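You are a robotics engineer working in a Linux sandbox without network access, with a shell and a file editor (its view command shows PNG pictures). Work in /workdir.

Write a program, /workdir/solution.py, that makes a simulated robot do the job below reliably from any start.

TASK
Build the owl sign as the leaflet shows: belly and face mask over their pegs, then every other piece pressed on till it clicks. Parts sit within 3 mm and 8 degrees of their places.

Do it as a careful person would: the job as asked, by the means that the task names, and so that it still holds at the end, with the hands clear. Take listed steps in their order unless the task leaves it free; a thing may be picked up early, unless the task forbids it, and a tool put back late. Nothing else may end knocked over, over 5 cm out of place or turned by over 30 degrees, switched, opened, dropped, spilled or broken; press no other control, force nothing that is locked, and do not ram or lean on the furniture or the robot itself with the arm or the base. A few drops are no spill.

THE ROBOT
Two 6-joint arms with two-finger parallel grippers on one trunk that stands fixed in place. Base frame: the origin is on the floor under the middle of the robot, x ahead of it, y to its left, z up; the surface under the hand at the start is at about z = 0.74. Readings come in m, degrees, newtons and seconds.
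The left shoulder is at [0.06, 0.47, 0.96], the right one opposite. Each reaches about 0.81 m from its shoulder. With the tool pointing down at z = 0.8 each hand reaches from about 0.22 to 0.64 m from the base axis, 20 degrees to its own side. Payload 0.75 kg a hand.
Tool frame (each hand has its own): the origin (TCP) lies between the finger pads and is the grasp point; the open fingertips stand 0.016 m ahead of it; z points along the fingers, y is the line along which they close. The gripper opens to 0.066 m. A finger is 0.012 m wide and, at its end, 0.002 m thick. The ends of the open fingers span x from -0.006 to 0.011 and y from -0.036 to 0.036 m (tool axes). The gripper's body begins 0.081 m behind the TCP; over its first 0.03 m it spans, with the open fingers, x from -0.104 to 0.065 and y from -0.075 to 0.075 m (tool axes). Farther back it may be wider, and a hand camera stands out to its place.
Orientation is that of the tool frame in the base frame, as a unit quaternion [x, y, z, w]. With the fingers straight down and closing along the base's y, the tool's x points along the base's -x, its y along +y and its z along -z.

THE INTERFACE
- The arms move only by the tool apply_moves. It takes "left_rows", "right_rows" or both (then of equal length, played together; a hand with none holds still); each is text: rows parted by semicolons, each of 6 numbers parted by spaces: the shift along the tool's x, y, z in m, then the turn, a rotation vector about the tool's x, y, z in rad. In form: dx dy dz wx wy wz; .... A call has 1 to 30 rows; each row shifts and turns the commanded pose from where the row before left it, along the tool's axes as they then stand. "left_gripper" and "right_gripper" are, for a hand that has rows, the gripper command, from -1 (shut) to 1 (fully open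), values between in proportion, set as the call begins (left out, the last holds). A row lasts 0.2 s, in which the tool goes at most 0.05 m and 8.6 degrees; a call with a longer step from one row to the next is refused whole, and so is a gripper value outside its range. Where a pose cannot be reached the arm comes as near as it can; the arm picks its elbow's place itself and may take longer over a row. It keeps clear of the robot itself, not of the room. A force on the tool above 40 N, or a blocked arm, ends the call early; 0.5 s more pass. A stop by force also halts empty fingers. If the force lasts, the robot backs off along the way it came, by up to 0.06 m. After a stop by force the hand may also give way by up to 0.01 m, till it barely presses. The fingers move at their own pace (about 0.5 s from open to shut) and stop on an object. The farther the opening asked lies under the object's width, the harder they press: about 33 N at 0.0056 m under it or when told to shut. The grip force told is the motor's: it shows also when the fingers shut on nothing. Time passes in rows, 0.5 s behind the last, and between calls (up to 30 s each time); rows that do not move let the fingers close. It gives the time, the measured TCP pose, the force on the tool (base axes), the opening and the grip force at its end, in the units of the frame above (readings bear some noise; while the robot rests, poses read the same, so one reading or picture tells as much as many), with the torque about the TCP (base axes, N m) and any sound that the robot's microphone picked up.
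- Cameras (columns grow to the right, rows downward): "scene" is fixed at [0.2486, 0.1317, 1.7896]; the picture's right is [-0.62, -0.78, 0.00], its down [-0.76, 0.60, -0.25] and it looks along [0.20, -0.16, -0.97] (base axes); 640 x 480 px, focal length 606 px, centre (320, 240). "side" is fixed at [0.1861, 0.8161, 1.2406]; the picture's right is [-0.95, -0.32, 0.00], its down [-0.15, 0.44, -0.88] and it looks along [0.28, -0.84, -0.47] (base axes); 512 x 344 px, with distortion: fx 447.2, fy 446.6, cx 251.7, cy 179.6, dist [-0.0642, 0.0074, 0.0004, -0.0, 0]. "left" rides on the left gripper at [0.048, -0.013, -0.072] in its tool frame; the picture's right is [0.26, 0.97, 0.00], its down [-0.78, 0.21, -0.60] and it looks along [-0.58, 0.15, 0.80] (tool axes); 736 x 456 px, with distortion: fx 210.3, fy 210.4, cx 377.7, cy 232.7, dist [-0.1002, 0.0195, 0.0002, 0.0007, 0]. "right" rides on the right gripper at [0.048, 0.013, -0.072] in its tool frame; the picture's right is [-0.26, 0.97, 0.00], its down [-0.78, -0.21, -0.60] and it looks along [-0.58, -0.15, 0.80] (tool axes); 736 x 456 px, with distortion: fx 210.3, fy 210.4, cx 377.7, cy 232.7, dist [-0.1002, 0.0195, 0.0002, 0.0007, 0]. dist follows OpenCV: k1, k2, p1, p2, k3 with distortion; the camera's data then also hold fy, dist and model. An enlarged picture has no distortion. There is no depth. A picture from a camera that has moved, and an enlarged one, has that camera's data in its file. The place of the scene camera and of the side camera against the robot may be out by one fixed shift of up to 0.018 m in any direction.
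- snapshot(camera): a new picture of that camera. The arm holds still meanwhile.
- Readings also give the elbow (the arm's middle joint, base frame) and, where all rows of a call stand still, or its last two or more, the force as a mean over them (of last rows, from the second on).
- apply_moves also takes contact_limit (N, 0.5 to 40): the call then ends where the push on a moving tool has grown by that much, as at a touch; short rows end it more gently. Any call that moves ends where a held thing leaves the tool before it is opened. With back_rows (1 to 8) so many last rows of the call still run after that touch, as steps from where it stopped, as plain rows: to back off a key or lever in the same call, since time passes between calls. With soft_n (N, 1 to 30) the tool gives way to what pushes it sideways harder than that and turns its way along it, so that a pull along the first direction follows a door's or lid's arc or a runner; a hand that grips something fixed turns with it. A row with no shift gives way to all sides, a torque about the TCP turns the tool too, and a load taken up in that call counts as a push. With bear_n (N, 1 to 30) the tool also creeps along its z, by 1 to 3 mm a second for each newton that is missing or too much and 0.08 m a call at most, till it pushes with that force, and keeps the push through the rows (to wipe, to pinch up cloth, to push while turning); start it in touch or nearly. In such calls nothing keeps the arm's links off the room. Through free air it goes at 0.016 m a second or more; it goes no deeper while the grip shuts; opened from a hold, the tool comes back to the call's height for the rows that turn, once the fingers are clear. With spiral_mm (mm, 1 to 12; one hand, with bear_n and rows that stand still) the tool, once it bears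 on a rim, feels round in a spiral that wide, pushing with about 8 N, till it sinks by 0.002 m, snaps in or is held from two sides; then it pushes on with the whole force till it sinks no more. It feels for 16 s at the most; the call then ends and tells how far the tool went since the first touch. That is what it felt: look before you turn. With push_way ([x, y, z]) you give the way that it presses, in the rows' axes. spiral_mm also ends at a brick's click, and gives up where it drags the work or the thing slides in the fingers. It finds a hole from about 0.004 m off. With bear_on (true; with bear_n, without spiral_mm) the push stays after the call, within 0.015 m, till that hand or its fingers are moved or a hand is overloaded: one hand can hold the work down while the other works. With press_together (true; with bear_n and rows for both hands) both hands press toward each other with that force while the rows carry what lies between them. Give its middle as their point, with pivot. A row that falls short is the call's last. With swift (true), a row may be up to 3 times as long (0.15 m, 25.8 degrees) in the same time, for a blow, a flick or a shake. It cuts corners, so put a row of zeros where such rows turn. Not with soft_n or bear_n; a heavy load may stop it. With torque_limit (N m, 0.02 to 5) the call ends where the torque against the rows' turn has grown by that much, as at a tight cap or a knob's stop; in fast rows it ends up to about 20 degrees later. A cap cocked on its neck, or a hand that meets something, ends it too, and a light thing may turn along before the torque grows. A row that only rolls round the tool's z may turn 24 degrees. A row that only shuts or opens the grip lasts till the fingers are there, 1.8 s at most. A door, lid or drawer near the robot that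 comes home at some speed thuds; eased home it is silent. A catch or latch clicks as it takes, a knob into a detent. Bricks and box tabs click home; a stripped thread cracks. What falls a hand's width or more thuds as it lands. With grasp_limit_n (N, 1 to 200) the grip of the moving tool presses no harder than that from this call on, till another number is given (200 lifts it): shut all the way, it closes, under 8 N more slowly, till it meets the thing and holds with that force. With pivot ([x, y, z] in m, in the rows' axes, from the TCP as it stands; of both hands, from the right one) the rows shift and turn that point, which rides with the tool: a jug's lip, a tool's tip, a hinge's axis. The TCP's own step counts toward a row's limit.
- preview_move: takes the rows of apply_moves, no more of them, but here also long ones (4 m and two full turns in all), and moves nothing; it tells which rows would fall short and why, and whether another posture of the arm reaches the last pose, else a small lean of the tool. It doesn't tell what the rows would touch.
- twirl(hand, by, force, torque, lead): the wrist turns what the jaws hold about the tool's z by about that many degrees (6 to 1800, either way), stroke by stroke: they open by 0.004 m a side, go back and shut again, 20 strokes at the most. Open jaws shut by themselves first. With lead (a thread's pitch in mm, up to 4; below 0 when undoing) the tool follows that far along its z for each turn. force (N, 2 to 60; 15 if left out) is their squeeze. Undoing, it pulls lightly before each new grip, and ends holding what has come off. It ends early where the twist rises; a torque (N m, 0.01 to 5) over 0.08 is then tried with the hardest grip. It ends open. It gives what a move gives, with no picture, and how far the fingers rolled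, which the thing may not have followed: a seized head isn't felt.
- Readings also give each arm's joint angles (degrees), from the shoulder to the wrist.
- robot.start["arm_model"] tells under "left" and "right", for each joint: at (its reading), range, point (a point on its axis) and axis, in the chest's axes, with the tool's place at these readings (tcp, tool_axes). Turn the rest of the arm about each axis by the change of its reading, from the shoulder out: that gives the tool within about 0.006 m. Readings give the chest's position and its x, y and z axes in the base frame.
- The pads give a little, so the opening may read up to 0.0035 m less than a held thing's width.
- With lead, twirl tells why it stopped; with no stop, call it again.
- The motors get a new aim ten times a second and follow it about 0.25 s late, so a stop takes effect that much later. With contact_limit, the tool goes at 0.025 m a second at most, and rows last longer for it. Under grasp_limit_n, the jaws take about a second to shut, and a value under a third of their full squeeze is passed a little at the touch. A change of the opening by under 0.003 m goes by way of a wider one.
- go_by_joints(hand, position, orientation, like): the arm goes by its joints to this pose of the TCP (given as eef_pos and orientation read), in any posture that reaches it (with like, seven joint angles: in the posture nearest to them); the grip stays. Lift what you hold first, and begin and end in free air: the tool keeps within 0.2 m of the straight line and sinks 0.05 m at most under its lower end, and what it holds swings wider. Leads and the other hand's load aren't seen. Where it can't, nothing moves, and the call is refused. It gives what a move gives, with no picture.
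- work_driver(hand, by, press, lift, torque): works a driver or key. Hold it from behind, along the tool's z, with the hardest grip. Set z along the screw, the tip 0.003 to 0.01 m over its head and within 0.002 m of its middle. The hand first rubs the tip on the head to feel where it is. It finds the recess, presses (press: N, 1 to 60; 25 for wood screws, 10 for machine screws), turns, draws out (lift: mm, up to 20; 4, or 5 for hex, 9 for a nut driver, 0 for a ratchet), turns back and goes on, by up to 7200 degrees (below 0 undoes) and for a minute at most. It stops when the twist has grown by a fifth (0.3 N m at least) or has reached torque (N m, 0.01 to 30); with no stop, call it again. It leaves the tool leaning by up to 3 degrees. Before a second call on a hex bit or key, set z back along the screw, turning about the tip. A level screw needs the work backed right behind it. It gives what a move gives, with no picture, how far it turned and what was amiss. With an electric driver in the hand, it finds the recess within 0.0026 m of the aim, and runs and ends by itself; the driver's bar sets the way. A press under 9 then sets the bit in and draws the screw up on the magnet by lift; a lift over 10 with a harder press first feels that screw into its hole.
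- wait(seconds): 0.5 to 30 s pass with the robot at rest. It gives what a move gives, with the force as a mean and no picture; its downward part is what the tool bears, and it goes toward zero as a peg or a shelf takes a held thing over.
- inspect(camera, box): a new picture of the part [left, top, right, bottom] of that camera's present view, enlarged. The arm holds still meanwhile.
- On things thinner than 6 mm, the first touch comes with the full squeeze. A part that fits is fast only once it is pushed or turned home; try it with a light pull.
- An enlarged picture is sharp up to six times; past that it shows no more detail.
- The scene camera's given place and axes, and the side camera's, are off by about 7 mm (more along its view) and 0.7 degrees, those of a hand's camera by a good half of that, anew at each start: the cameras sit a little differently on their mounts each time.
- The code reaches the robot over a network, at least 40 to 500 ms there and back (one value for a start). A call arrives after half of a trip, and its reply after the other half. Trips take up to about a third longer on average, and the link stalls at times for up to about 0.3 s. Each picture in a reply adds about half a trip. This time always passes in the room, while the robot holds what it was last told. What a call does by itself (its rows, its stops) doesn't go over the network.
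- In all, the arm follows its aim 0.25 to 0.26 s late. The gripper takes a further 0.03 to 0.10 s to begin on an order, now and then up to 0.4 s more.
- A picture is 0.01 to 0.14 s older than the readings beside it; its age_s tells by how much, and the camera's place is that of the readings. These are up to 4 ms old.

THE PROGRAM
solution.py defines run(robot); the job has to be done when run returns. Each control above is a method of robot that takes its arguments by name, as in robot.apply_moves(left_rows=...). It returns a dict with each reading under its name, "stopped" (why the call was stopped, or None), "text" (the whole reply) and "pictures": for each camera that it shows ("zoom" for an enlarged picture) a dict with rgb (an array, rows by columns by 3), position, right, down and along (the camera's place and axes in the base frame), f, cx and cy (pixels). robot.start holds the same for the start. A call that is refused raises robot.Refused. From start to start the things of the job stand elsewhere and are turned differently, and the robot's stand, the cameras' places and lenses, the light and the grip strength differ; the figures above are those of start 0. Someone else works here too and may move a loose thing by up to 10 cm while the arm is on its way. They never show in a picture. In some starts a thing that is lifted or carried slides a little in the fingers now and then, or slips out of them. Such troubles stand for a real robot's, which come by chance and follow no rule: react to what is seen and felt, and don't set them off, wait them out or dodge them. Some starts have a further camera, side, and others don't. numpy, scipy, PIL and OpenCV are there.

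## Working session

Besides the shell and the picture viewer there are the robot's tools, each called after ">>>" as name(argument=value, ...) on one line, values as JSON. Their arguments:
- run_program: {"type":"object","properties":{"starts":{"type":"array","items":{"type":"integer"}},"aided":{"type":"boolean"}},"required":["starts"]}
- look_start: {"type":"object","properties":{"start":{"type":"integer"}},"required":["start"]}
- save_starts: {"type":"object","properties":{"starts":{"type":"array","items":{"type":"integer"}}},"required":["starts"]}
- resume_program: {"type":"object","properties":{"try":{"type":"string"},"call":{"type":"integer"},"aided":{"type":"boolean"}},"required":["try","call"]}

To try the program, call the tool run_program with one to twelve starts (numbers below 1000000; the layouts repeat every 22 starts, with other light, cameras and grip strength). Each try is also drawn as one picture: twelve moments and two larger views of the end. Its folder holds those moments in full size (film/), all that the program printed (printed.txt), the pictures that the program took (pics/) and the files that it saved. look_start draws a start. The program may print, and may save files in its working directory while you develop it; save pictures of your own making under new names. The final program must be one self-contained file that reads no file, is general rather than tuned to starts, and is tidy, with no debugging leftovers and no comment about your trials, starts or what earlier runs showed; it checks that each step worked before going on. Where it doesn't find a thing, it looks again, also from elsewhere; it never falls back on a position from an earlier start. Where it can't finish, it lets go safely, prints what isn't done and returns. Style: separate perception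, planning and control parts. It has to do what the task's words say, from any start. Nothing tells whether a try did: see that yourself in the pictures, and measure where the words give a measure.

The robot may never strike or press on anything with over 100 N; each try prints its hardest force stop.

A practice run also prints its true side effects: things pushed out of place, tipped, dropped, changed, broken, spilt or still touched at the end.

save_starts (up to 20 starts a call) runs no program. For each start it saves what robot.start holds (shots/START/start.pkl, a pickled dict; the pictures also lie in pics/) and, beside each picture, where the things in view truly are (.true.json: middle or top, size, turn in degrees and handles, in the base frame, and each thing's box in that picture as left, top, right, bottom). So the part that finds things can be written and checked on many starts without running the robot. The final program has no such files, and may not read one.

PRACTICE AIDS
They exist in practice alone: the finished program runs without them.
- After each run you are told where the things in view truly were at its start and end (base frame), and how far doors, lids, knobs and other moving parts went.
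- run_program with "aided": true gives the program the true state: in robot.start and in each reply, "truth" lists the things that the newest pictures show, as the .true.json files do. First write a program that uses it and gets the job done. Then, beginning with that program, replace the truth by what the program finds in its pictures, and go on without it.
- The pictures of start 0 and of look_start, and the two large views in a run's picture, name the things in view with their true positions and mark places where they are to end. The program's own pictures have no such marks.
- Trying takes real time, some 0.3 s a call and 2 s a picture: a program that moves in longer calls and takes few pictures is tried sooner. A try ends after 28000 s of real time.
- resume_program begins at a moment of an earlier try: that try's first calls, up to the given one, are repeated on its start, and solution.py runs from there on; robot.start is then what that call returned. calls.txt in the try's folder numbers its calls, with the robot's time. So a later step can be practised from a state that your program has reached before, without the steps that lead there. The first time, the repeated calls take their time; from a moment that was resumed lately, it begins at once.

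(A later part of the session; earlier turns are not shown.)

```bash
cd /workdir; cat src/g_planner.py
```

```text
# ----------------------------------------------------------------------------
# Planning: grasps, places to put a piece down, pressing poses and paths
# ----------------------------------------------------------------------------

def skewed(grips, skews):
    """The grips, and the same turned to either side; closing fingers turn the piece back into line."""
    return grips + [(point, angle + side * skew, cost + 1 + (skew / 15) ** 2)
                    for point, angle, cost in grips for skew in skews for side in (-1, 1)]


# For each kind: where the fingertips may go in mm, the direction of closing in degrees, and a cost.
GRIPS = {
    BELLY: [((0, 0), angle, (angle / 14) ** 2) for angle in range(-24, 25, 8)],
    MASK: [((29 * side, 0), 90 + side * angle, max(0, abs(angle - 15) - 15) / 15)
           for side in (-1, 1) for angle in range(-15, 60, 8)],
    RIGHT_WING: skewed([((-0.5, y), 0, abs(y - 6) / 12) for y in (-8, -2, 6, 11)], (12, 24)),
    LEFT_WING: skewed([((0.5, y), 0, abs(y - 6) / 12) for y in (-8, -2, 6, 11)], (12, 24)),
    BEAK: [((-0.9 * side, 3.2), -25.6 * side, 0) for side in (-1, 1)] + [((0, 7.2), 0, 0.4), ((0, 0), 90, 1.0)],
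    EYE: [((0, 0), angle, 0) for angle in range(0, 180, 15)],
    MOON: [((5.8, -2), 161.1 + angle, (angle / 14) ** 2) for angle in range(-24, 25, 12)]
    + [((0, 0), 71.1 + angle, 0.3 + (angle / 18) ** 2) for angle in range(-24, 25, 8)],
    BRANCH: skewed([((x, 0), 90, (x / 55) ** 2) for x in (-62, -45, -30, -15, 0, 15, 30, 40)], (12, 24, 36, 48)),
}
LEANS = np.radians(np.arange(-40, 51, 5))
FINGER_ROOM = 5 * MM
TRAVEL_ROOM = 20 * MM
LOOK_HEIGHT = 45 * MM
REGRASP_COST, NUDGE_COST = 3.0, 18.0


def tool_at(tip, axes):
    """The tool's pose with the middle of its fingertips at this point."""
    return make_pose(tip - axes @ TIP, axes)


class Grasps:
    """All ways to hold a kind of piece: the tool's pose in the piece's frame, the width to span and a cost."""

    def __init__(self, kind):
        depths = (8 * MM, 6.5 * MM) if kind is BELLY else (8 * MM,)
        grasps = [self.grasp(kind, *grip, heading, lean, depth)
                  for grip, heading, lean, depth in itertools.product(GRIPS[kind], (0, np.pi), LEANS, depths)]
        usable = [grasp for grasp in grasps if grasp[1] < FULL_OPENING - 8 * MM]
        self.poses, self.widths, self.costs = map(np.array, zip(*usable))

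    @staticmethod
    def grasp(kind, point, angle, cost, heading, lean, depth):
        """Leaning fingers grip near their tips' low corner, and their low edges cross the piece's rim behind it."""
        frame, axes = flat_pose(*np.multiply(point, MM), 0, np.radians(angle - 90)), tool_axes(heading, lean)
        downhill = np.copysign(1, lean) * axes[:, 0]
        tip = -downhill * min(abs(lean), 0.6) * 5 * MM
        tip[2] = TIP_HALF_WIDTH * abs(downhill[2]) - depth
        ring = apply(inverse(frame), kind.felt_ring)
        along = (ring[:, 0] - tip[0]) * np.sign(downhill[0])
        gripped = ring[np.abs(along) < TIP_HALF_WIDTH, 1]
        passed = ring[(along > -TIP_HALF_WIDTH) & (along < TIP_HALF_WIDTH + 0.8 * depth * np.tan(abs(lean) + 0.3)), 1]
        tip[1] = (passed.max() + passed.min()) / 2
        cost += 0.5 * (lean / 0.5) ** 2 + (np.ptp(passed) - np.ptp(gripped)) / (3 * MM) + (8 * MM - depth) / (3 * MM)
        return frame @ tool_at(tip, axes), np.ptp(passed), cost


GRASPS = {kind: Grasps(kind) for kind in KINDS}


def opening_for(width):
    return np.minimum(width + 2 * FINGER_ROOM, FULL_OPENING)


def release_height(kind):
    """How far over its seat a piece may be let go."""
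    return {BELLY: 4 * MM, MASK: 5 * MM}.get(kind, 2 * MM)


class Pick:
    """A planned grasp: which arm, the tool's pose, the width it closes on, and the cost of the whole step."""

    def __init__(self, cost=np.inf, arm=None, pose=None, width=0.0):
        self.cost, self.arm, self.pose, self.width = cost, arm, pose, width


class Push:
    """A planned push: which arm, the tool's poses, and the cost."""

    def __init__(self, cost=np.inf, arm=None, poses=()):
        self.cost, self.arm, self.poses = cost, arm, poses


class Planner:
    """Chooses how to bring one piece to its place, given the table as it is."""

    def __init__(self, world, arms, piece, place):
        self.world, self.arms, self.piece, self.kind = world, arms, piece, piece.kind
        yaws = np.arange(24) * np.pi / 12 if self.kind is EYE else [0.0]
        self.places = np.array([place @ flat_pose(0, 0, 0, yaw) for yaw in yaws])
        self.relief = world.relief(without=piece)
        self.near, self.far = self.relief.widened(2 * MM), self.relief.widened(8 * MM)
        self.grasps = GRASPS[self.kind]

    def hand_cost(self, arm, poses):
        """The cost of the arm's posture and of the room left under the hand."""
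        cost = arm.strain(poses)
        usable = np.isfinite(cost)
        hand = apply_each(poses[usable], HAND_POINTS)
        room = np.minimum(self.far.clearance(hand), self.world.leaflet_gap(hand) - 5 * MM)
        cost[usable] = (np.maximum(cost[usable], arm.strain(shifted(poses[usable], LOOK_HEIGHT * UP)))
                        + np.where(room > 2 * MM, (np.maximum(0.02 - room, 0) / 0.01) ** 2, np.inf))
        return cost

    @staticmethod
    def sight_cost(arm, poses, normal):
        slant = angle_between(poses[..., :3, :3] @ (arm.mount[:3, 3] - TIP), normal)
        return (np.maximum(slant - 0.6, 0) / 0.5) ** 2 + 30 * np.maximum(slant - 1.2, 0)

    def placing_cost(self, arm, grasps, widths):
        """The cost of putting the piece on, for each of its equal places and each grasp."""
        poses = shifted((self.world.plaque @ self.places)[:, None] @ grasps, release_height(self.kind) * UP)
        cost = self.hand_cost(arm, poses) + 1.5 * max(1, 0.03 / self.kind.radius) * self.sight_cost(arm, poses, UP)
        usable = np.isfinite(cost)
        fingers = apply_each(poses[usable], finger_points(np.broadcast_to(widths, cost.shape)[usable] + 3 * MM))
        dip, close = (np.maximum(-relief.clearance(fingers), 0) / MM for relief in (self.relief, self.near))
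        cost[usable] += np.where(dip < 3, dip + 0.15 * close, np.inf)
        return cost

    def height_error(self, lying):
        """How much higher the arm sees things near the piece than they are known to be."""
        return np.clip(self.relief.gap_under(self.kind, lying), -2 * MM, 5 * MM)

    def picking(self, arm, lying):
        """For each grasp, the tool's best pose at the piece when it lies like this, and its cost."""
        grasps, normal = self.grasps, lying[:3, 2]
        fingers, least = finger_points(opening_for(grasps.widths)), 1.5 * MM + self.height_error(lying)
        best_cost, best_poses = np.full(len(grasps.costs), np.inf), lying @ grasps.poses
        for step in (0, -4 * MM, 4 * MM):
            poses = lying @ grasps.poses
            rolls = np.cross(poses[:, :3, 1], normal) * np.arcsin(step / grasps.widths)[:, None]
            poses = shifted(turned_about(poses, rolls, apply_each(poses, TIP[None])[:, 0]), abs(step) / 2 * normal)
            rise = np.maximum(least - self.near.clearance(apply_each(poses, fingers)), 0)
            poses = shifted(poses, rise[:, None] * UP)
            cost = np.where(rise + abs(step) < 5.5 * MM, ((rise + abs(step)) / MM) ** 2 / 6, np.inf)
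            cost += grasps.costs + self.hand_cost(arm, poses) + 0.3 * self.sight_cost(arm, poses, normal)
            better = cost < best_cost
            best_cost[better], best_poses[better] = cost[better], poses[better]
        for failed in self.world.failed_grasps[self.kind]:
            best_cost += 3 * np.exp(-(angle_between(grasps.poses[:, :3, 1], failed[:3, 1]) / 0.2) ** 2
                                    - (angle_between(grasps.poses[:, :3, 2], failed[:3, 2]) / 0.3) ** 2)
        return best_poses, best_cost

    def crowded(self):
        """The relief with the piece itself in it."""
        return self.world.relief().widened(3 * MM)

    def onward_costs(self):
        return {arm: self.placing_cost(arm, self.grasps.poses, self.grasps.widths).min(0) for arm in self.arms}

    def rests(self):
        """Free, flat places for the piece to lie, and the cost of going on from each."""
        grid = np.stack(np.meshgrid(np.arange(0.27, 0.64, 0.03), np.arange(-0.42, 0.43, 0.04)), -1).reshape(-1, 2)
        spots = with_z(grid, self.relief.at(grid) + THICKNESS)
        spots = spots[spots[:, 2] < self.world.board[2, 3] + THICKNESS + MM]
        turns = np.array([flat_pose(0, 0, 0, yaw) @ make_pose(-self.kind.middle) for yaw in np.arange(12) * np.pi / 6])
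        poses = np.concatenate([shifted(turns, spot) for spot in spots])
        ring = self.kind.ring[::3]
        around = np.vstack([ring + margin * unit(with_z(slope(self.kind.shape, ring[:, :2] / MM), 0.0))
                            for margin in (-8 * MM, 0, 8 * MM, 16 * MM, 24 * MM)])
        heights = self.relief.at(apply_each(poses, around)) - poses[:, None, 2, 3] + THICKNESS
        poses = poses[(heights.max(1) < MM) & (heights[:, :3 * len(ring)].min(1) > -MM)]
        cost = np.full(len(poses), 5 * REGRASP_COST)
        for arm, onward in self.onward_costs.items():
            total = onward + self.grasps.costs
            for index in np.argsort(total)[:8]:
                cost = np.minimum(cost, total[index] + self.hand_cost(arm, poses @ self.grasps.poses[index]))
        return poses, cost + 2 * (norm(poses[:, :2, 3] - self.piece.pose[:2, 3])
                                  + norm(poses[:, :2, 3] - self.world.plaque[:2, 3]))

    def best_rest(self, arm, grasp):
        """The best place to lay the piece down when it is held like this, and the cost from there on."""
        poses, onward = self.rests
        cost = onward + self.hand_cost(arm, poses @ grasp)
        return (cost.min(), poses[np.argmin(cost)]) if len(cost) else (np.inf, None)

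    def pick(self, favourite=None):
        """The best grasp, for bringing the piece straight to its place or by way of a rest."""
        options, best = [], Pick()
        for arm in self.arms:
            poses, cost = self.picking(arm, self.piece.pose)
            if favourite is not None:
                turning = angle_between(poses[:, :3, 0], favourite.pose[:3, 0])
                cost += np.minimum(2 * turning, 1.5) if arm is favourite.arm else 3
            options.append((arm, poses, cost))
            total = cost + self.onward_costs[arm]
            index = np.argmin(total)
            if total[index] < best.cost:
                best = Pick(total[index], arm, poses[index], self.grasps.widths[index])
        for arm, poses, cost in options:
            for index in np.argsort(cost)[:10]:
                if cost[index] + REGRASP_COST < best.cost:
                    total = cost[index] + REGRASP_COST + self.best_rest(arm, self.grasps.poses[index])[0]
                    if total < best.cost:
                        best = Pick(total, arm, poses[index], self.grasps.widths[index])
        return best

    def pushes(self, track, outward, depths):
        """For each point of a track that begins on the piece's rim, the best push with the shut fingers up to there.

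        The fingers start just clear of the piece, and reach down its wall by one of these depths.
        """
        tools = tools_at(track[0], LEANS)
        tools, depths = np.tile(tools, (len(depths), 1, 1)), np.repeat(depths, len(tools))
        fingers = apply_each(tools, FINGER_POINTS) - track[0]
        drops = fingers[..., 2].min(1) + depths
        gaps = np.max(np.where(fingers[..., 2] < drops[:, None] + 3 * MM, -fingers @ outward, 0), 1)
        paths = np.array([shifted(tools, point - track[0] + np.outer(gaps, outward) - np.outer(drops, UP))
                          for point in (track[0] + 5 * MM * outward, *track[1:])])
        fingers = apply_each(paths, FINGER_POINTS)
        is_clear = ((self.near.clearance(fingers) > self.height_error(self.piece.pose) + MM)
                    & (self.world.leaflet_gap(fingers) > 0.01) & (self.crowded.clearance(fingers[0]) > 0))
        cost = np.where(is_clear, (gaps / 0.012) ** 2 + (depths.max() - depths) / MM, np.inf)
        cost = np.maximum.accumulate([cost + self.hand_cost(arm, paths) for arm in self.arms], 1)
        for count in range(2, len(track)):
            arm, index = np.unravel_index(np.argmin(cost[:, count]), cost[:, count].shape)
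            if np.isfinite(cost[arm, count, index]):
                yield Push(0.3 * cost[arm, count, index], self.arms[arm], paths[:count + 1, index])

    def slides(self):
        """For points round the piece's rim: the point, the way out from it, how sharply the rim bends there, and the
        poses through which a push there takes the piece."""
        kind, start = self.kind, levelled(self.piece.pose)
        spread = np.mean(norm(kind.model.inner_points[0] - kind.middle))
        normals = unit(with_z(slope(kind.shape, kind.ring[:, :2] / MM), 0.0))
        bends = np.max([angle_between(normals, np.roll(normals, step, 0)) for step in range(-3, 4)], 0)
        for index in range(0, len(normals), 1 + len(normals) // 30):
            point, inward, lever = kind.ring[index], -normals[index], kind.ring[index] - kind.middle
            spin = np.cross(lever, inward) / spread ** 2
            step = nudged(make_pose(kind.middle), np.r_[inward, spin] * 0.01 / norm(inward + np.cross(spin, lever)))
            steps = [np.linalg.matrix_power(step @ make_pose(-kind.middle), count) for count in range(7)]
            yield point, -start[:3, :3] @ inward, bends[index], start @ np.array(steps)

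    def lying_cost(self, pose):
        """The cost of grasping the piece once it has dropped from this level pose onto what is under it.

        Where there is no grasp, it is the lower the nearer the piece is, and the better it is turned for one.
        """
        ground = self.relief.at(apply(pose, self.kind.ring)).max()
        pose = shifted(pose, (ground + THICKNESS - pose[2, 3]) * UP)
        tips_over = self.relief.at(apply(pose, (self.kind.ring + self.kind.middle) / 2)).min() < ground - MM
        reach = min((pose[:3, 3] - arm.chain.shoulder for arm in self.arms), key=norm)
        crossness = np.min(np.abs((pose @ self.grasps.poses)[:, :3, 1] @ unit(reach)) + 0.1 * self.grasps.costs)
        return 8 * tips_over + min(100 * norm(reach) + 30 * crossness,
                                   *(self.picking(arm, pose)[1].min() for arm in self.arms))

    def nudge(self):
        """The best push for leaving the piece where it is easier to grasp."""
        best = Push()
        for point, outward, bend, lyings in self.slides():
            track, rings = apply_each(lyings, point[None])[:, 0], apply_each(lyings, self.kind.ring)
            ground = self.relief.at(rings).max(1)
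            is_free = np.cumprod((ground < ground[0] + MM) & (self.world.leaflet_gap(rings) > 0.01)) > 0
            track += apply(self.piece.pose, point) - track[0]
            for push in self.pushes(track[:max(is_free.sum(), 1)], outward, (7 * MM, 4 * MM)):
                push.cost += 0.2 * len(push.poses) + (bend / 0.45) ** 4 + self.lying_cost(lyings[len(push.poses) - 1])
                push.cost += 100 * sum(norm((push.poses[0] - tried)[:3, 3]) < 0.012 for tried in self.world.pushes)
                best = min(best, push, key=lambda option: option.cost)
        return best

    def topple(self):
        """The push that lays a piece that stands on its side on its back."""
        ring, outward = apply(self.piece.pose, self.kind.ring), unit(self.piece.pose[:3, 2] * (1, 1, 0))
        top, height = with_z(self.piece.middle[:2], ring[:, 2].max()), np.ptp(ring[:, 2])
        track = top - np.outer(np.linspace(0, 1.4 * height, 6), outward)
        return [Push(), *self.pushes(track, outward, [0.35 * height])][-1]


def tools_at(point, leans):
    """Poses with the fingertips at the point, for all headings and these leans."""
    headings, leans = np.meshgrid(np.arange(24) * np.pi / 12, leans)
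    return tool_at(point, tool_axes(headings.ravel(), leans.ravel()))


def calibration_poses(world, arm, count):
    """Poses that view the plaque with the wrist in very different postures."""
    poses = tools_at(world.plaque[:3, 3], np.radians(np.arange(-30, 31, 10)))
    poses = shifted(poses, -0.095 * poses[:, :3, 2])
    poses = np.concatenate([shifted(poses, step * unit(arm.chain.shoulder - poses[0, :3, 3]) * (1, 1, 0))
                            for step in (0, 0.04, 0.08)])
    eyes = (poses @ arm.mount)[:, :3, 3] - world.plaque[:3, 3]
    cost = arm.strain(poses) + 3 * angle_between(eyes, UP) ** 2 + 20 * np.maximum(0.12 - eyes[:, 2], 0)
    cost += np.repeat([0, 0.4, 1.0], len(poses) // 3)
    cost[world.leaflet_gap(apply_each(poses, HAND_POINTS)) < 0.04] = np.inf
    wrists = arm.calibration.joints(poses)[:, 3:] * (1.5, 2.5, 1)
    chosen = [np.argmin(cost)]
    while len(chosen) < count:
        novelty = norm(wrists[:, None] - wrists[chosen]).min(1)
        chosen.append(np.argmin(cost - 3 * novelty))
    return poses[sorted(chosen, key=lambda index: abs(wrists[index, 2] - wrists[chosen[0], 2]))]


def upright_pose(world, arms, point, camera_side=None):
    """The arm and pose that have the fingertips at this point, as upright as can be."""
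    relief = world.relief().widened(8 * MM)
    poses = tools_at(point, LEANS)
    hand = apply_each(poses, HAND_POINTS)
    room = np.minimum(relief.clearance(hand), world.leaflet_gap(hand) - 0.01)
    cost = np.where(room > 5 * MM, (angle_between(poses[:, :3, 2], -UP) / 0.35) ** 2, 1000)
    if camera_side is not None:
        cost += (angle_between(poses[:, :3, 0], camera_side) / 0.3) ** 2
    costs = [cost + np.maximum(arm.strain(poses), arm.strain(shifted(poses, LOOK_HEIGHT * UP))) + arm.is_parked
             for arm in arms]
    if np.min(costs) >= 1000:
        raise Setback("no arm reaches there")
    arm, index = np.unravel_index(np.argmin(costs), np.shape(costs))
    return arms[arm], poses[index]


def travel_path(world, arm, goal):
    """Poses from the tool's to the goal that pass over everything, keeping a held piece as level as can be."""
    start, end, load = arm.joints, arm.calibration.joints(goal), arm.load
    count = 3 + int(np.abs(end - start).max() / np.radians(5))
    shares = np.linspace(0, 1, count)[:, None]
    sweep = arm.calibration.tool(start + shares * (end - start))
    points = np.vstack([finger_points(arm.opening), HAND_POINTS])
    righting = np.zeros((count, 3))
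    if load is not None:
        points = np.vstack([points, apply(load.pose, load.kind.ring[::3] - THICKNESS * UP)])
        normals = (sweep @ load.pose)[:, :3, 2]
        righting = np.cross(normals, unit(normals[0] + shares * (normals[-1] - normals[0])))
    relief = world.relief().widened(0.018)
    inward, arch = unit((arm.chain.shoulder - sweep[:, :3, 3]) * (1, 1, 0)), np.sqrt(4 * shares * (1 - shares))
    options = []
    for levelling, pull, rise in itertools.product((1, 0.5, 0) if load else (0,), (0, 0.03, 0.07, 0.12), (0, 0.06)):
        poses = shifted(turned_about(sweep, levelling * righting, sweep[:, :3, 3]), arch * (pull * inward + rise * UP))
        lift = maximum_filter1d(np.maximum(TRAVEL_ROOM - relief.clearance(apply_each(poses, points)), 0), 3)
        poses = shifted(poses, lift[:, None] * UP)
        gap = world.leaflet_gap(apply_each(poses, points))
        jump = np.abs(np.diff(arm.calibration.joints(poses), axis=0)).max()
        cost = (np.minimum(arm.strain(poses), 30).mean() + 10 * (pull + rise) + 300 * np.maximum(0.03 - gap, 0).mean()
                + 10 * (1 - levelling) * norm(righting).max() + 100 * (jump > 0.6))
        options.append((cost, poses))
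    return [*min(options, key=lambda option: option[0])[1], goal]
```

```bash
cd /workdir; cat src/i_task.py
```

```text
# ----------------------------------------------------------------------------
# Control: going places and looking at things
# ----------------------------------------------------------------------------

PLAQUE_TOP = 0.759
COMPASS = np.array([(1, 0, 0), (0, 1, 0), (-1, 0, 0), (0, -1, 0)], float)
SEARCH_SPOTS = [(0.3, 0.12), (0.55, 0.3), (0.32, 0.4), (0.3, -0.12), (0.55, -0.3), (0.32, -0.4)]


class Scout:
    """Takes the arms and their cameras about, and keeps what is known of the table up to date."""

    def __init__(self, robot):
        self.link = Link(robot)
        self.arms = [Arm(self.link, side) for side in ("left", "right")]
        self.scene = Camera(self.link, "scene")
        self.scene_pose = None
        self.world = None

    def park(self, arm):
        if not arm.is_parked:
            goal = make_pose((0.25, np.copysign(0.53, arm.chain.shoulder[1]), 1.02), tool_axes(0.0, 0.0))
            arm.follow(travel_path(self.world, arm, goal) if self.world else [goal], 0.04, FULL_OPENING)
            arm.is_parked = True

    def travel(self, arm, goal, opening=None):
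        for other in self.arms:
            if other is not arm:
                self.park(other)
        arm.follow(travel_path(self.world, arm, goal), 0.02 if arm.load else 0.03, opening)

    def overview(self):
        """The scene camera's view of the table with the arms out of the way; the plaque is found in it."""
        for arm in self.arms:
            self.park(arm)
        corners = np.array([(x, y, PLAQUE_TOP) for x in (0.2, 0.8) for y in (-0.52, 0.52)])
        view = self.scene.mosaic(apply(inverse(self.scene.lens.given_pose), corners), 2.2)
        if self.world:
            view.pose = self.scene_pose
            fit = refine_plaque(view, self.world.plaque, self.world.done, 2 * MM)
            if fit.support < 0.6:
                fit = find_plaque(view, PLAQUE_TOP, self.world.done)
        else:
            fit = find_plaque(view, PLAQUE_TOP, [])
        if fit.support < 0.4:
            raise Setback("the plaque is not to be seen")
        level = flat_pose(*view.on_level(view.project(fit.pose[:3, 3]), PLAQUE_TOP), yaw_of(fit.pose))
        if self.world:
            self.world.plaque = level if tilt_of(fit.pose) < 0.03 else fit.pose
        else:
            self.scene_pose = view.pose = level @ inverse(fit.pose) @ view.pose
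            board = find_board(view, PLAQUE_TOP - THICKNESS)
            self.world = World(level, board, find_leaflet(view, board[2, 3] - BOARD_THICKNESS))
        return view

    def note_pieces(self, kinds, view, on_plaque, trials=LYING):
        z = PLAQUE_TOP + (10 if on_plaque else -3) * MM
        for _, kind, pose in find_pieces(kinds, view, z, lambda spot: self.world.may_hold_piece(spot, on_plaque), trials):
            self.world.note(kind, pose, view.eye)

    def survey(self):
        """Find the plaque and the pieces that are not on it yet. Returns the view."""
        view = self.overview()
        self.world.loose = []
        for on_plaque in (False, True):
            self.note_pieces(self.world.missing(), view, on_plaque)
        self.world.drop_false_leads()
        return view

    def search(self, kind, overview):
        """Look with the hand cameras till a piece of this kind is seen: round patches of its colour, then all over."""
        world, trials = self.world, np.concatenate([LYING, standing_axes(kind)])
        patches = find_patches(kind, overview, PLAQUE_TOP - 3 * MM, lambda spot: world.may_hold_piece(spot, False))
        looks = [(patch, 0.09 * side + 0.05 * UP, side, 0.05) for patch in patches for side in COMPASS]
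        looks += [(with_z(spot, world.table), 0.13 * UP, None, 0.2) for spot in (world.plaque[:2, 3], *SEARCH_SPOTS)]
        for point, offset, side, radius in looks:
            with contextlib.suppress(Setback):
                arm, pose = upright_pose(world, self.arms, point + offset, side)
                self.travel(arm, pose, FULL_OPENING)
                self.note_pieces([kind], arm.look(point + radius * COMPASS), True, trials)
            if world.of_kind(kind):
                return
        raise Setback(f"the {kind.name} is nowhere to be seen")

    def locate(self, kind, place):
        """The loose piece of this kind that is nearest to the place."""
        view = self.survey()
        if not self.world.of_kind(kind):
            self.search(kind, view)
        return min(self.world.of_kind(kind), key=lambda piece: norm(piece.middle - (self.world.plaque @ place)[:3, 3]))

    def see_plaque(self, arm, doubt):
        """The plaque's pose by the hand's camera, which looks farther afield if the plaque has been moved."""
        world = self.world
        for is_lost in (False, True):
            view = arm.look(apply(world.plaque, PLAQUE_LAYERS[0][1] * (2.2 if is_lost else 1.1)))
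            view.foreground += [piece.solid() for piece in world.loose + ([arm.held()] if arm.load else [])]
            guess = find_plaque(view, PLAQUE_TOP, world.done).pose if is_lost else world.plaque
            fit = refine_plaque(view, guess, world.done, doubt)
            if fit.support > 0.6 and fit.count > 80:
                return fit.pose
        raise Setback("the plaque is not where it was")

    def calibrate(self, arm):
        """Learn the arm's errors from views of the plaque, which has to lie still meanwhile."""
        arm.calibration.forget()
        plaque, misfit = self.world.plaque, 0.0
        for rank, pose in enumerate(calibration_poses(self.world, arm, 5)):
            self.travel(arm, pose)
            seen = self.see_plaque(arm, (12 if rank == 0 else 7) * MM)
            misfit = arm.calibration.learn(arm.joints, inverse(arm.pose @ arm.mount) @ seen, plaque)
        self.overview()
        if misfit > 6 or norm(difference(self.world.plaque, plaque)[:2]) > 2 * MM:
            arm.calibration.forget()
            raise Setback("the views of the plaque disagree")

    def see_piece(self, arm, piece):
        """Correct the piece's pose by the hand's camera, which looks farther afield if the piece is not there."""
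        kind, solids = piece.kind, self.world.solids(piece)
        view = arm.look(piece.middle + (kind.radius + 0.015) * COMPASS)
        score, pose = refine_piece(kind, view, piece.pose, solids, 5 * MM)
        if score < 0.75:
            view = arm.look(piece.middle + (kind.radius + 0.05) * COMPASS)
            for _, _, guess in find_pieces([kind], view, piece.middle[2],
                                           lambda point: self.world.may_hold_piece(point, True, piece)):
                score, pose = max((score, pose), refine_piece(kind, view, guess, solids, 3 * MM),
                                  key=lambda option: option[0])
        if score < 0.55:
            self.world.false_leads.append(piece)
            raise Setback(f"the {kind.name} is not where it was")
        piece.pose = pose

    def see_load(self, arm):
        """Correct the pose of the piece in the hand."""
        kind = arm.load.kind
        if arm.opening < 6 * MM:
            raise Setback(f"the {kind.name} is not in the hand")
        around = kind.middle + (kind.ring - kind.middle) * (1 + 0.008 / kind.radius)
        view = arm.look(apply(arm.held().pose, around))
        fit = refine_load(kind, view, arm.held().pose, arm.pose)
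        if fit.support < 0.45:
            raise Setback(f"the {kind.name} sits oddly in the hand")
        arm.load.pose = inverse(arm.pose) @ fit.pose


# ----------------------------------------------------------------------------
# The job
# ----------------------------------------------------------------------------

ATTEMPTS = 8
GRIPPED_FORCE, PRESS_FORCE = 16.0, 22.0
AIMING_BIASES = np.array([(0, 0, 0), (0, 0, 0), (1, 1, 0), (-1, -1, 0)]) * MM


class Builder(Scout):
    """Works through the leaflet's steps."""

    def __init__(self, robot):
        super().__init__(robot)
        self.way_back, self.failed_placings = None, 0

    def clicks_due(self, *kinds):
        """How many pieces are snapped on once these have joined those that are done."""
        return sum(kind.clicks for kind in (*kinds, *(kind for kind, _ in self.world.done)))

    @contextlib.contextmanager
    def trying(self, kind, grasp):
        """Note the grasp as one to avoid, should a setback come of it."""
        try:
            yield
        except Setback:
            self.world.failed_grasps[kind].append(grasp)
            raise

    def shove(self, push):
        """Set the shut fingertips down at the push's first pose, and take them through the others."""
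        arm, poses = push.arm, push.poses
        self.world.pushes.append(poses[0])
        self.travel(arm, shifted(poses[0], 0.03 * UP), 0.0)
        arm.approach(shifted(poses[0], 0.012 * UP), 1.5 * MM)
        if arm.lower(poses[0], 5 * MM) > 3.5 * MM:
            raise Setback("the fingers do not get down for a push")
        arm.follow(poses[1:], 2.5 * MM)
        arm.relax()
        arm.rise(0.03)

    def size_up(self, piece, place):
        """Plan a grasp from a close look at the piece, taken from over that grasp if there is one."""
        pick = Planner(self.world, self.arms, piece, place).pick()
        for _ in range(4):
            arm, pose = (pick.arm, pick.pose) if pick.arm else upright_pose(self.world, self.arms, piece.middle)
            with self.trying(piece.kind, inverse(piece.pose) @ pose):
                self.travel(arm, shifted(pose, LOOK_HEIGHT * UP), FULL_OPENING)
                self.see_piece(arm, piece)
            pick = Planner(self.world, self.arms, piece, place).pick(Pick(0, arm, pose))
            if pick.arm is None or (pick.arm is arm and arm.miss(pick.pose) < 0.02):
                return pick
        raise Setback(f"the views of the {piece.kind.name} disagree")

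    def prepare(self, piece, place):
        """Push the piece over or along till it can be grasped. Returns the piece as it then lies, and the grasp."""
        for _ in range(4):
            if piece.stands:
                push = Planner(self.world, self.arms, piece, place).topple()
            else:
                pick = self.size_up(piece, place)
                push = Planner(self.world, self.arms, piece, place).nudge() if pick.cost > NUDGE_COST else Push()
                if pick.cost < push.cost + NUDGE_COST:
                    return piece, pick
            if push.arm is None:
                break
            self.shove(push)
            piece = self.locate(piece.kind, place)
        raise Setback(f"no grasp of the {piece.kind.name} is within reach")

    def take(self, piece, pick):
        arm, closing = pick.arm, pick.pose[:3, 1]
        back = unit(UP - closing[2] * closing)
        with self.trying(piece.kind, inverse(piece.pose) @ pick.pose):
            arm.approach(shifted(pick.pose, 10 * MM * back), 1.5 * MM, opening_for(pick.width))
            if arm.lower(shifted(pick.pose, 5 * MM * back), 7 * MM) > 3 * MM or arm.lower(pick.pose, 4 * MM) > 3.5 * MM:
                raise Setback(f"the fingers do not get down beside the {piece.kind.name}")
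            arm.close()
            self.world.loose.remove(piece)
            arm.load, self.way_back = Piece(piece.kind, inverse(arm.pose) @ piece.pose), arm.pose
            arm.rise(30 * MM)
            self.see_load(arm)

    def lay_down(self, arm, pose):
        """Bring the tool to this pose, where the load lies on something, and let go."""
        self.travel(arm, shifted(pose, 0.02 * UP))
        arm.follow([shifted(pose, 7 * MM * UP)], 5 * MM)
        arm.lower(pose, 4 * MM)
        return self.let_go(arm, 2 * FINGER_ROOM)

    def let_go(self, arm, room):
        """Open before easing off, so that the hand cannot lift the piece again."""
        piece = arm.held()
        self.world.loose.append(piece)
        arm.load = None
        arm.open(arm.opening + room)
        arm.relax()
        arm.rise(LOOK_HEIGHT)
        return piece

    def placing(self, arm, place):
        """The planner for the held piece, and what each of its equal places costs with the grip as it is."""
        planner = Planner(self.world, self.arms, arm.held(), place)
        return planner, planner.placing_cost(arm, inverse(arm.load.pose)[None], arm.opening)[:, 0]

    def fetch(self, piece, place):
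        """Get the piece into a hand in such a way that it can be put in its place. Returns that arm."""
        for rounds in range(1, 6):
            piece, pick = self.prepare(piece, place)
            self.take(piece, pick)
            arm, grasp = pick.arm, inverse(pick.arm.load.pose)
            planner, costs = self.placing(arm, place)
            if costs.min() < (1 + rounds) * REGRASP_COST:
                return arm
            onward, rest = planner.best_rest(arm, grasp)
            if costs.min() < onward + rounds * REGRASP_COST:
                return arm
            piece = self.lay_down(arm, rest @ grasp if np.isfinite(onward) else self.way_back)
        raise Setback(f"no way of holding the {piece.kind.name} reaches its place")

    def hover(self, arm, place):
        """Hold the load just over its pegs. Returns the tool's pose at which it would be seated."""
        pegs = PEG_LENGTH + THICKNESS * (arm.load.kind is MASK)
        for _ in range(4):
            planner, costs = self.placing(arm, place)
            if not np.isfinite(costs.min()):
                raise Setback(f"the {arm.load.kind.name} cannot be put on as it is held")
            seat = lambda: self.world.plaque @ planner.places[np.argmin(costs)] @ inverse(arm.load.pose)
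            self.travel(arm, shifted(seat(), (pegs + 0.025) * UP))
            self.see_load(arm)
            self.world.plaque = self.see_plaque(arm, 4 * MM)
            if arm.miss(seat()) < 0.015:
                arm.approach(shifted(seat(), (pegs + MM) * UP), MM)
                return seat()
        raise Setback("the hand does not get over the pegs")

    def put_on(self, arm, place):
        """Lower the load over its pegs, press it if it is to click, and let go. Returns the piece.

        A piece with one socket may have tipped past its peg, so it is kept in the hand till it clicks, unless the
        fingers keep it from going down or all else has failed.
        """
        kind, due = arm.load.kind, self.clicks_due(arm.load.kind)
        has_clicked = lambda: kind.clicks and self.link.clicks >= due
        for bias in AIMING_BIASES:
            seat = shifted(self.hover(arm, place), bias)
            if arm.lower(shifted(seat, release_height(kind) * UP), 2.5 * MM) < 2.5 * MM:
                fingers_land = self.world.relief().clearance(apply(seat, finger_points(arm.opening))) < 0
                if kind.clicks:
                    arm.press(GRIPPED_FORCE, due, arm.height_over(seat) + 4 * MM)
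                if has_clicked() or len(kind.sockets) > 1 or fingers_land or self.failed_placings > 1:
                    return self.let_go(arm, 5 * MM)
            arm.relax()
            arm.rise(0.02)
            if has_clicked():
                arm.lower(seat, 4 * MM)
                return self.let_go(arm, 5 * MM)
        self.failed_placings += 1
        self.world.failed_grasps[kind].append(inverse(arm.load.pose))
        raise Setback(f"the {kind.name} does not go over its pegs")

    def offset(self, arm, piece, place):
        self.world.plaque = self.see_plaque(arm, 4 * MM)
        self.see_piece(arm, piece)
        return self.world.offset(piece, place)

    def press_on(self, piece, socket, force, due):
        """Press on a piece near one of its sockets with the shut fingertips. Returns the arm."""
        point = apply(piece.pose, (0.6 * socket + 0.4 * piece.kind.middle) * (1, 1, 0))
        arm, pose = upright_pose(self.world, self.arms, point)
        self.travel(arm, shifted(pose, 0.025 * UP), 0.0)
        arm.approach(shifted(pose, 5 * MM * UP), 1.5 * MM)
        arm.press(force, due, 0.025)
        arm.relax()
        arm.rise(LOOK_HEIGHT)
        arm.open(FULL_OPENING)
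        return arm

    def seat(self, piece, place, arm=None):
        """Whether the piece is all the way on. If it is only partly down its pegs, the fingertips press on it."""
        kind, due = piece.kind, self.clicks_due(piece.kind)
        has_clicked = lambda: kind.clicks and self.link.clicks >= due
        if arm is None:
            arm, pose = upright_pose(self.world, self.arms, piece.middle)
            self.travel(arm, shifted(pose, LOOK_HEIGHT * UP), FULL_OPENING)
        for socket in kind.sockets:
            if has_clicked():
                return True
            aside, height = self.offset(arm, piece, place)
            if aside > 4 * MM or (height < 2 * MM and not kind.clicks):
                return aside <= 4 * MM
            arm = self.press_on(piece, socket, *((PRESS_FORCE, due) if kind.clicks else (8.0, np.inf)))
        if has_clicked():
            return True
        aside, height = self.offset(arm, piece, place)
        return aside < 2.5 * MM and height < (1.5 if kind.clicks else 2) * MM

    def mount(self, kind, place):
        """One attempt at one of the leaflet's steps."""
        piece = self.locate(kind, place)
        if self.world.offset(piece, place)[0] > 8 * MM or not self.seat(piece, place):
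            arm = self.fetch(piece, place)
            piece = self.put_on(arm, place)
            if not self.seat(piece, place, arm):
                raise Setback(f"the {kind.name} is not seated")
        self.world.loose.remove(piece)

    def secure(self):
        """If fewer pieces are snapped on than should be, press on them again, the latest first."""
        due = self.clicks_due()
        if self.link.clicks < due:
            self.overview()
        for kind, place in reversed(self.world.done):
            for socket in kind.sockets:
                if kind.clicks and self.link.clicks < due:
                    self.press_on(Piece(kind, self.world.plaque @ place), socket, PRESS_FORCE, due)
        self.link.clicks = due

    def recover(self):
        """Put back what a hand still holds, and get the hands off the table."""
        for arm in self.arms:
            if arm.is_parked:
                continue
            with contextlib.suppress(Setback):
                arm.relax()
                if arm.load and arm.opening > 6 * MM:
                    arm.rise(0.02)
                    self.lay_down(arm, self.way_back)
            with contextlib.suppress(Setback):
                if arm.load and arm.opening > 6 * MM:
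                    arm.lower(shifted(arm.pose, -0.08 * UP), 4 * MM)
                    self.let_go(arm, 2 * FINGER_ROOM)
                arm.load = None
                arm.open(arm.opening + 5 * MM)
                arm.rise(0.03)

    def persist(self, action, *arguments):
        """Try something till it works. Returns whether it did."""
        for _ in range(ATTEMPTS):
            try:
                action(*arguments)
                return True
            except Setback as setback:
                print(f"Setback: {setback}.")
                self.recover()
        return False

    def build(self):
        """Returns the steps that are not done."""
        if not (self.persist(self.overview) and all(self.persist(self.calibrate, arm) for arm in self.arms)):
            return STEPS
        for number, step in enumerate(STEPS):
            self.failed_placings = 0
            if not self.persist(self.mount, *step):
                return STEPS[number:]
            self.world.done.append(step)
            if not self.persist(self.secure):
                return STEPS[number:]
        return []


def run(robot):
    builder = Builder(robot)
    left_over = builder.build()
    for arm in builder.arms:
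        builder.persist(builder.park, arm)
    print("Not done: " + ", ".join(kind.name for kind, _ in left_over) + "." if left_over else "The owl sign is built.")
```

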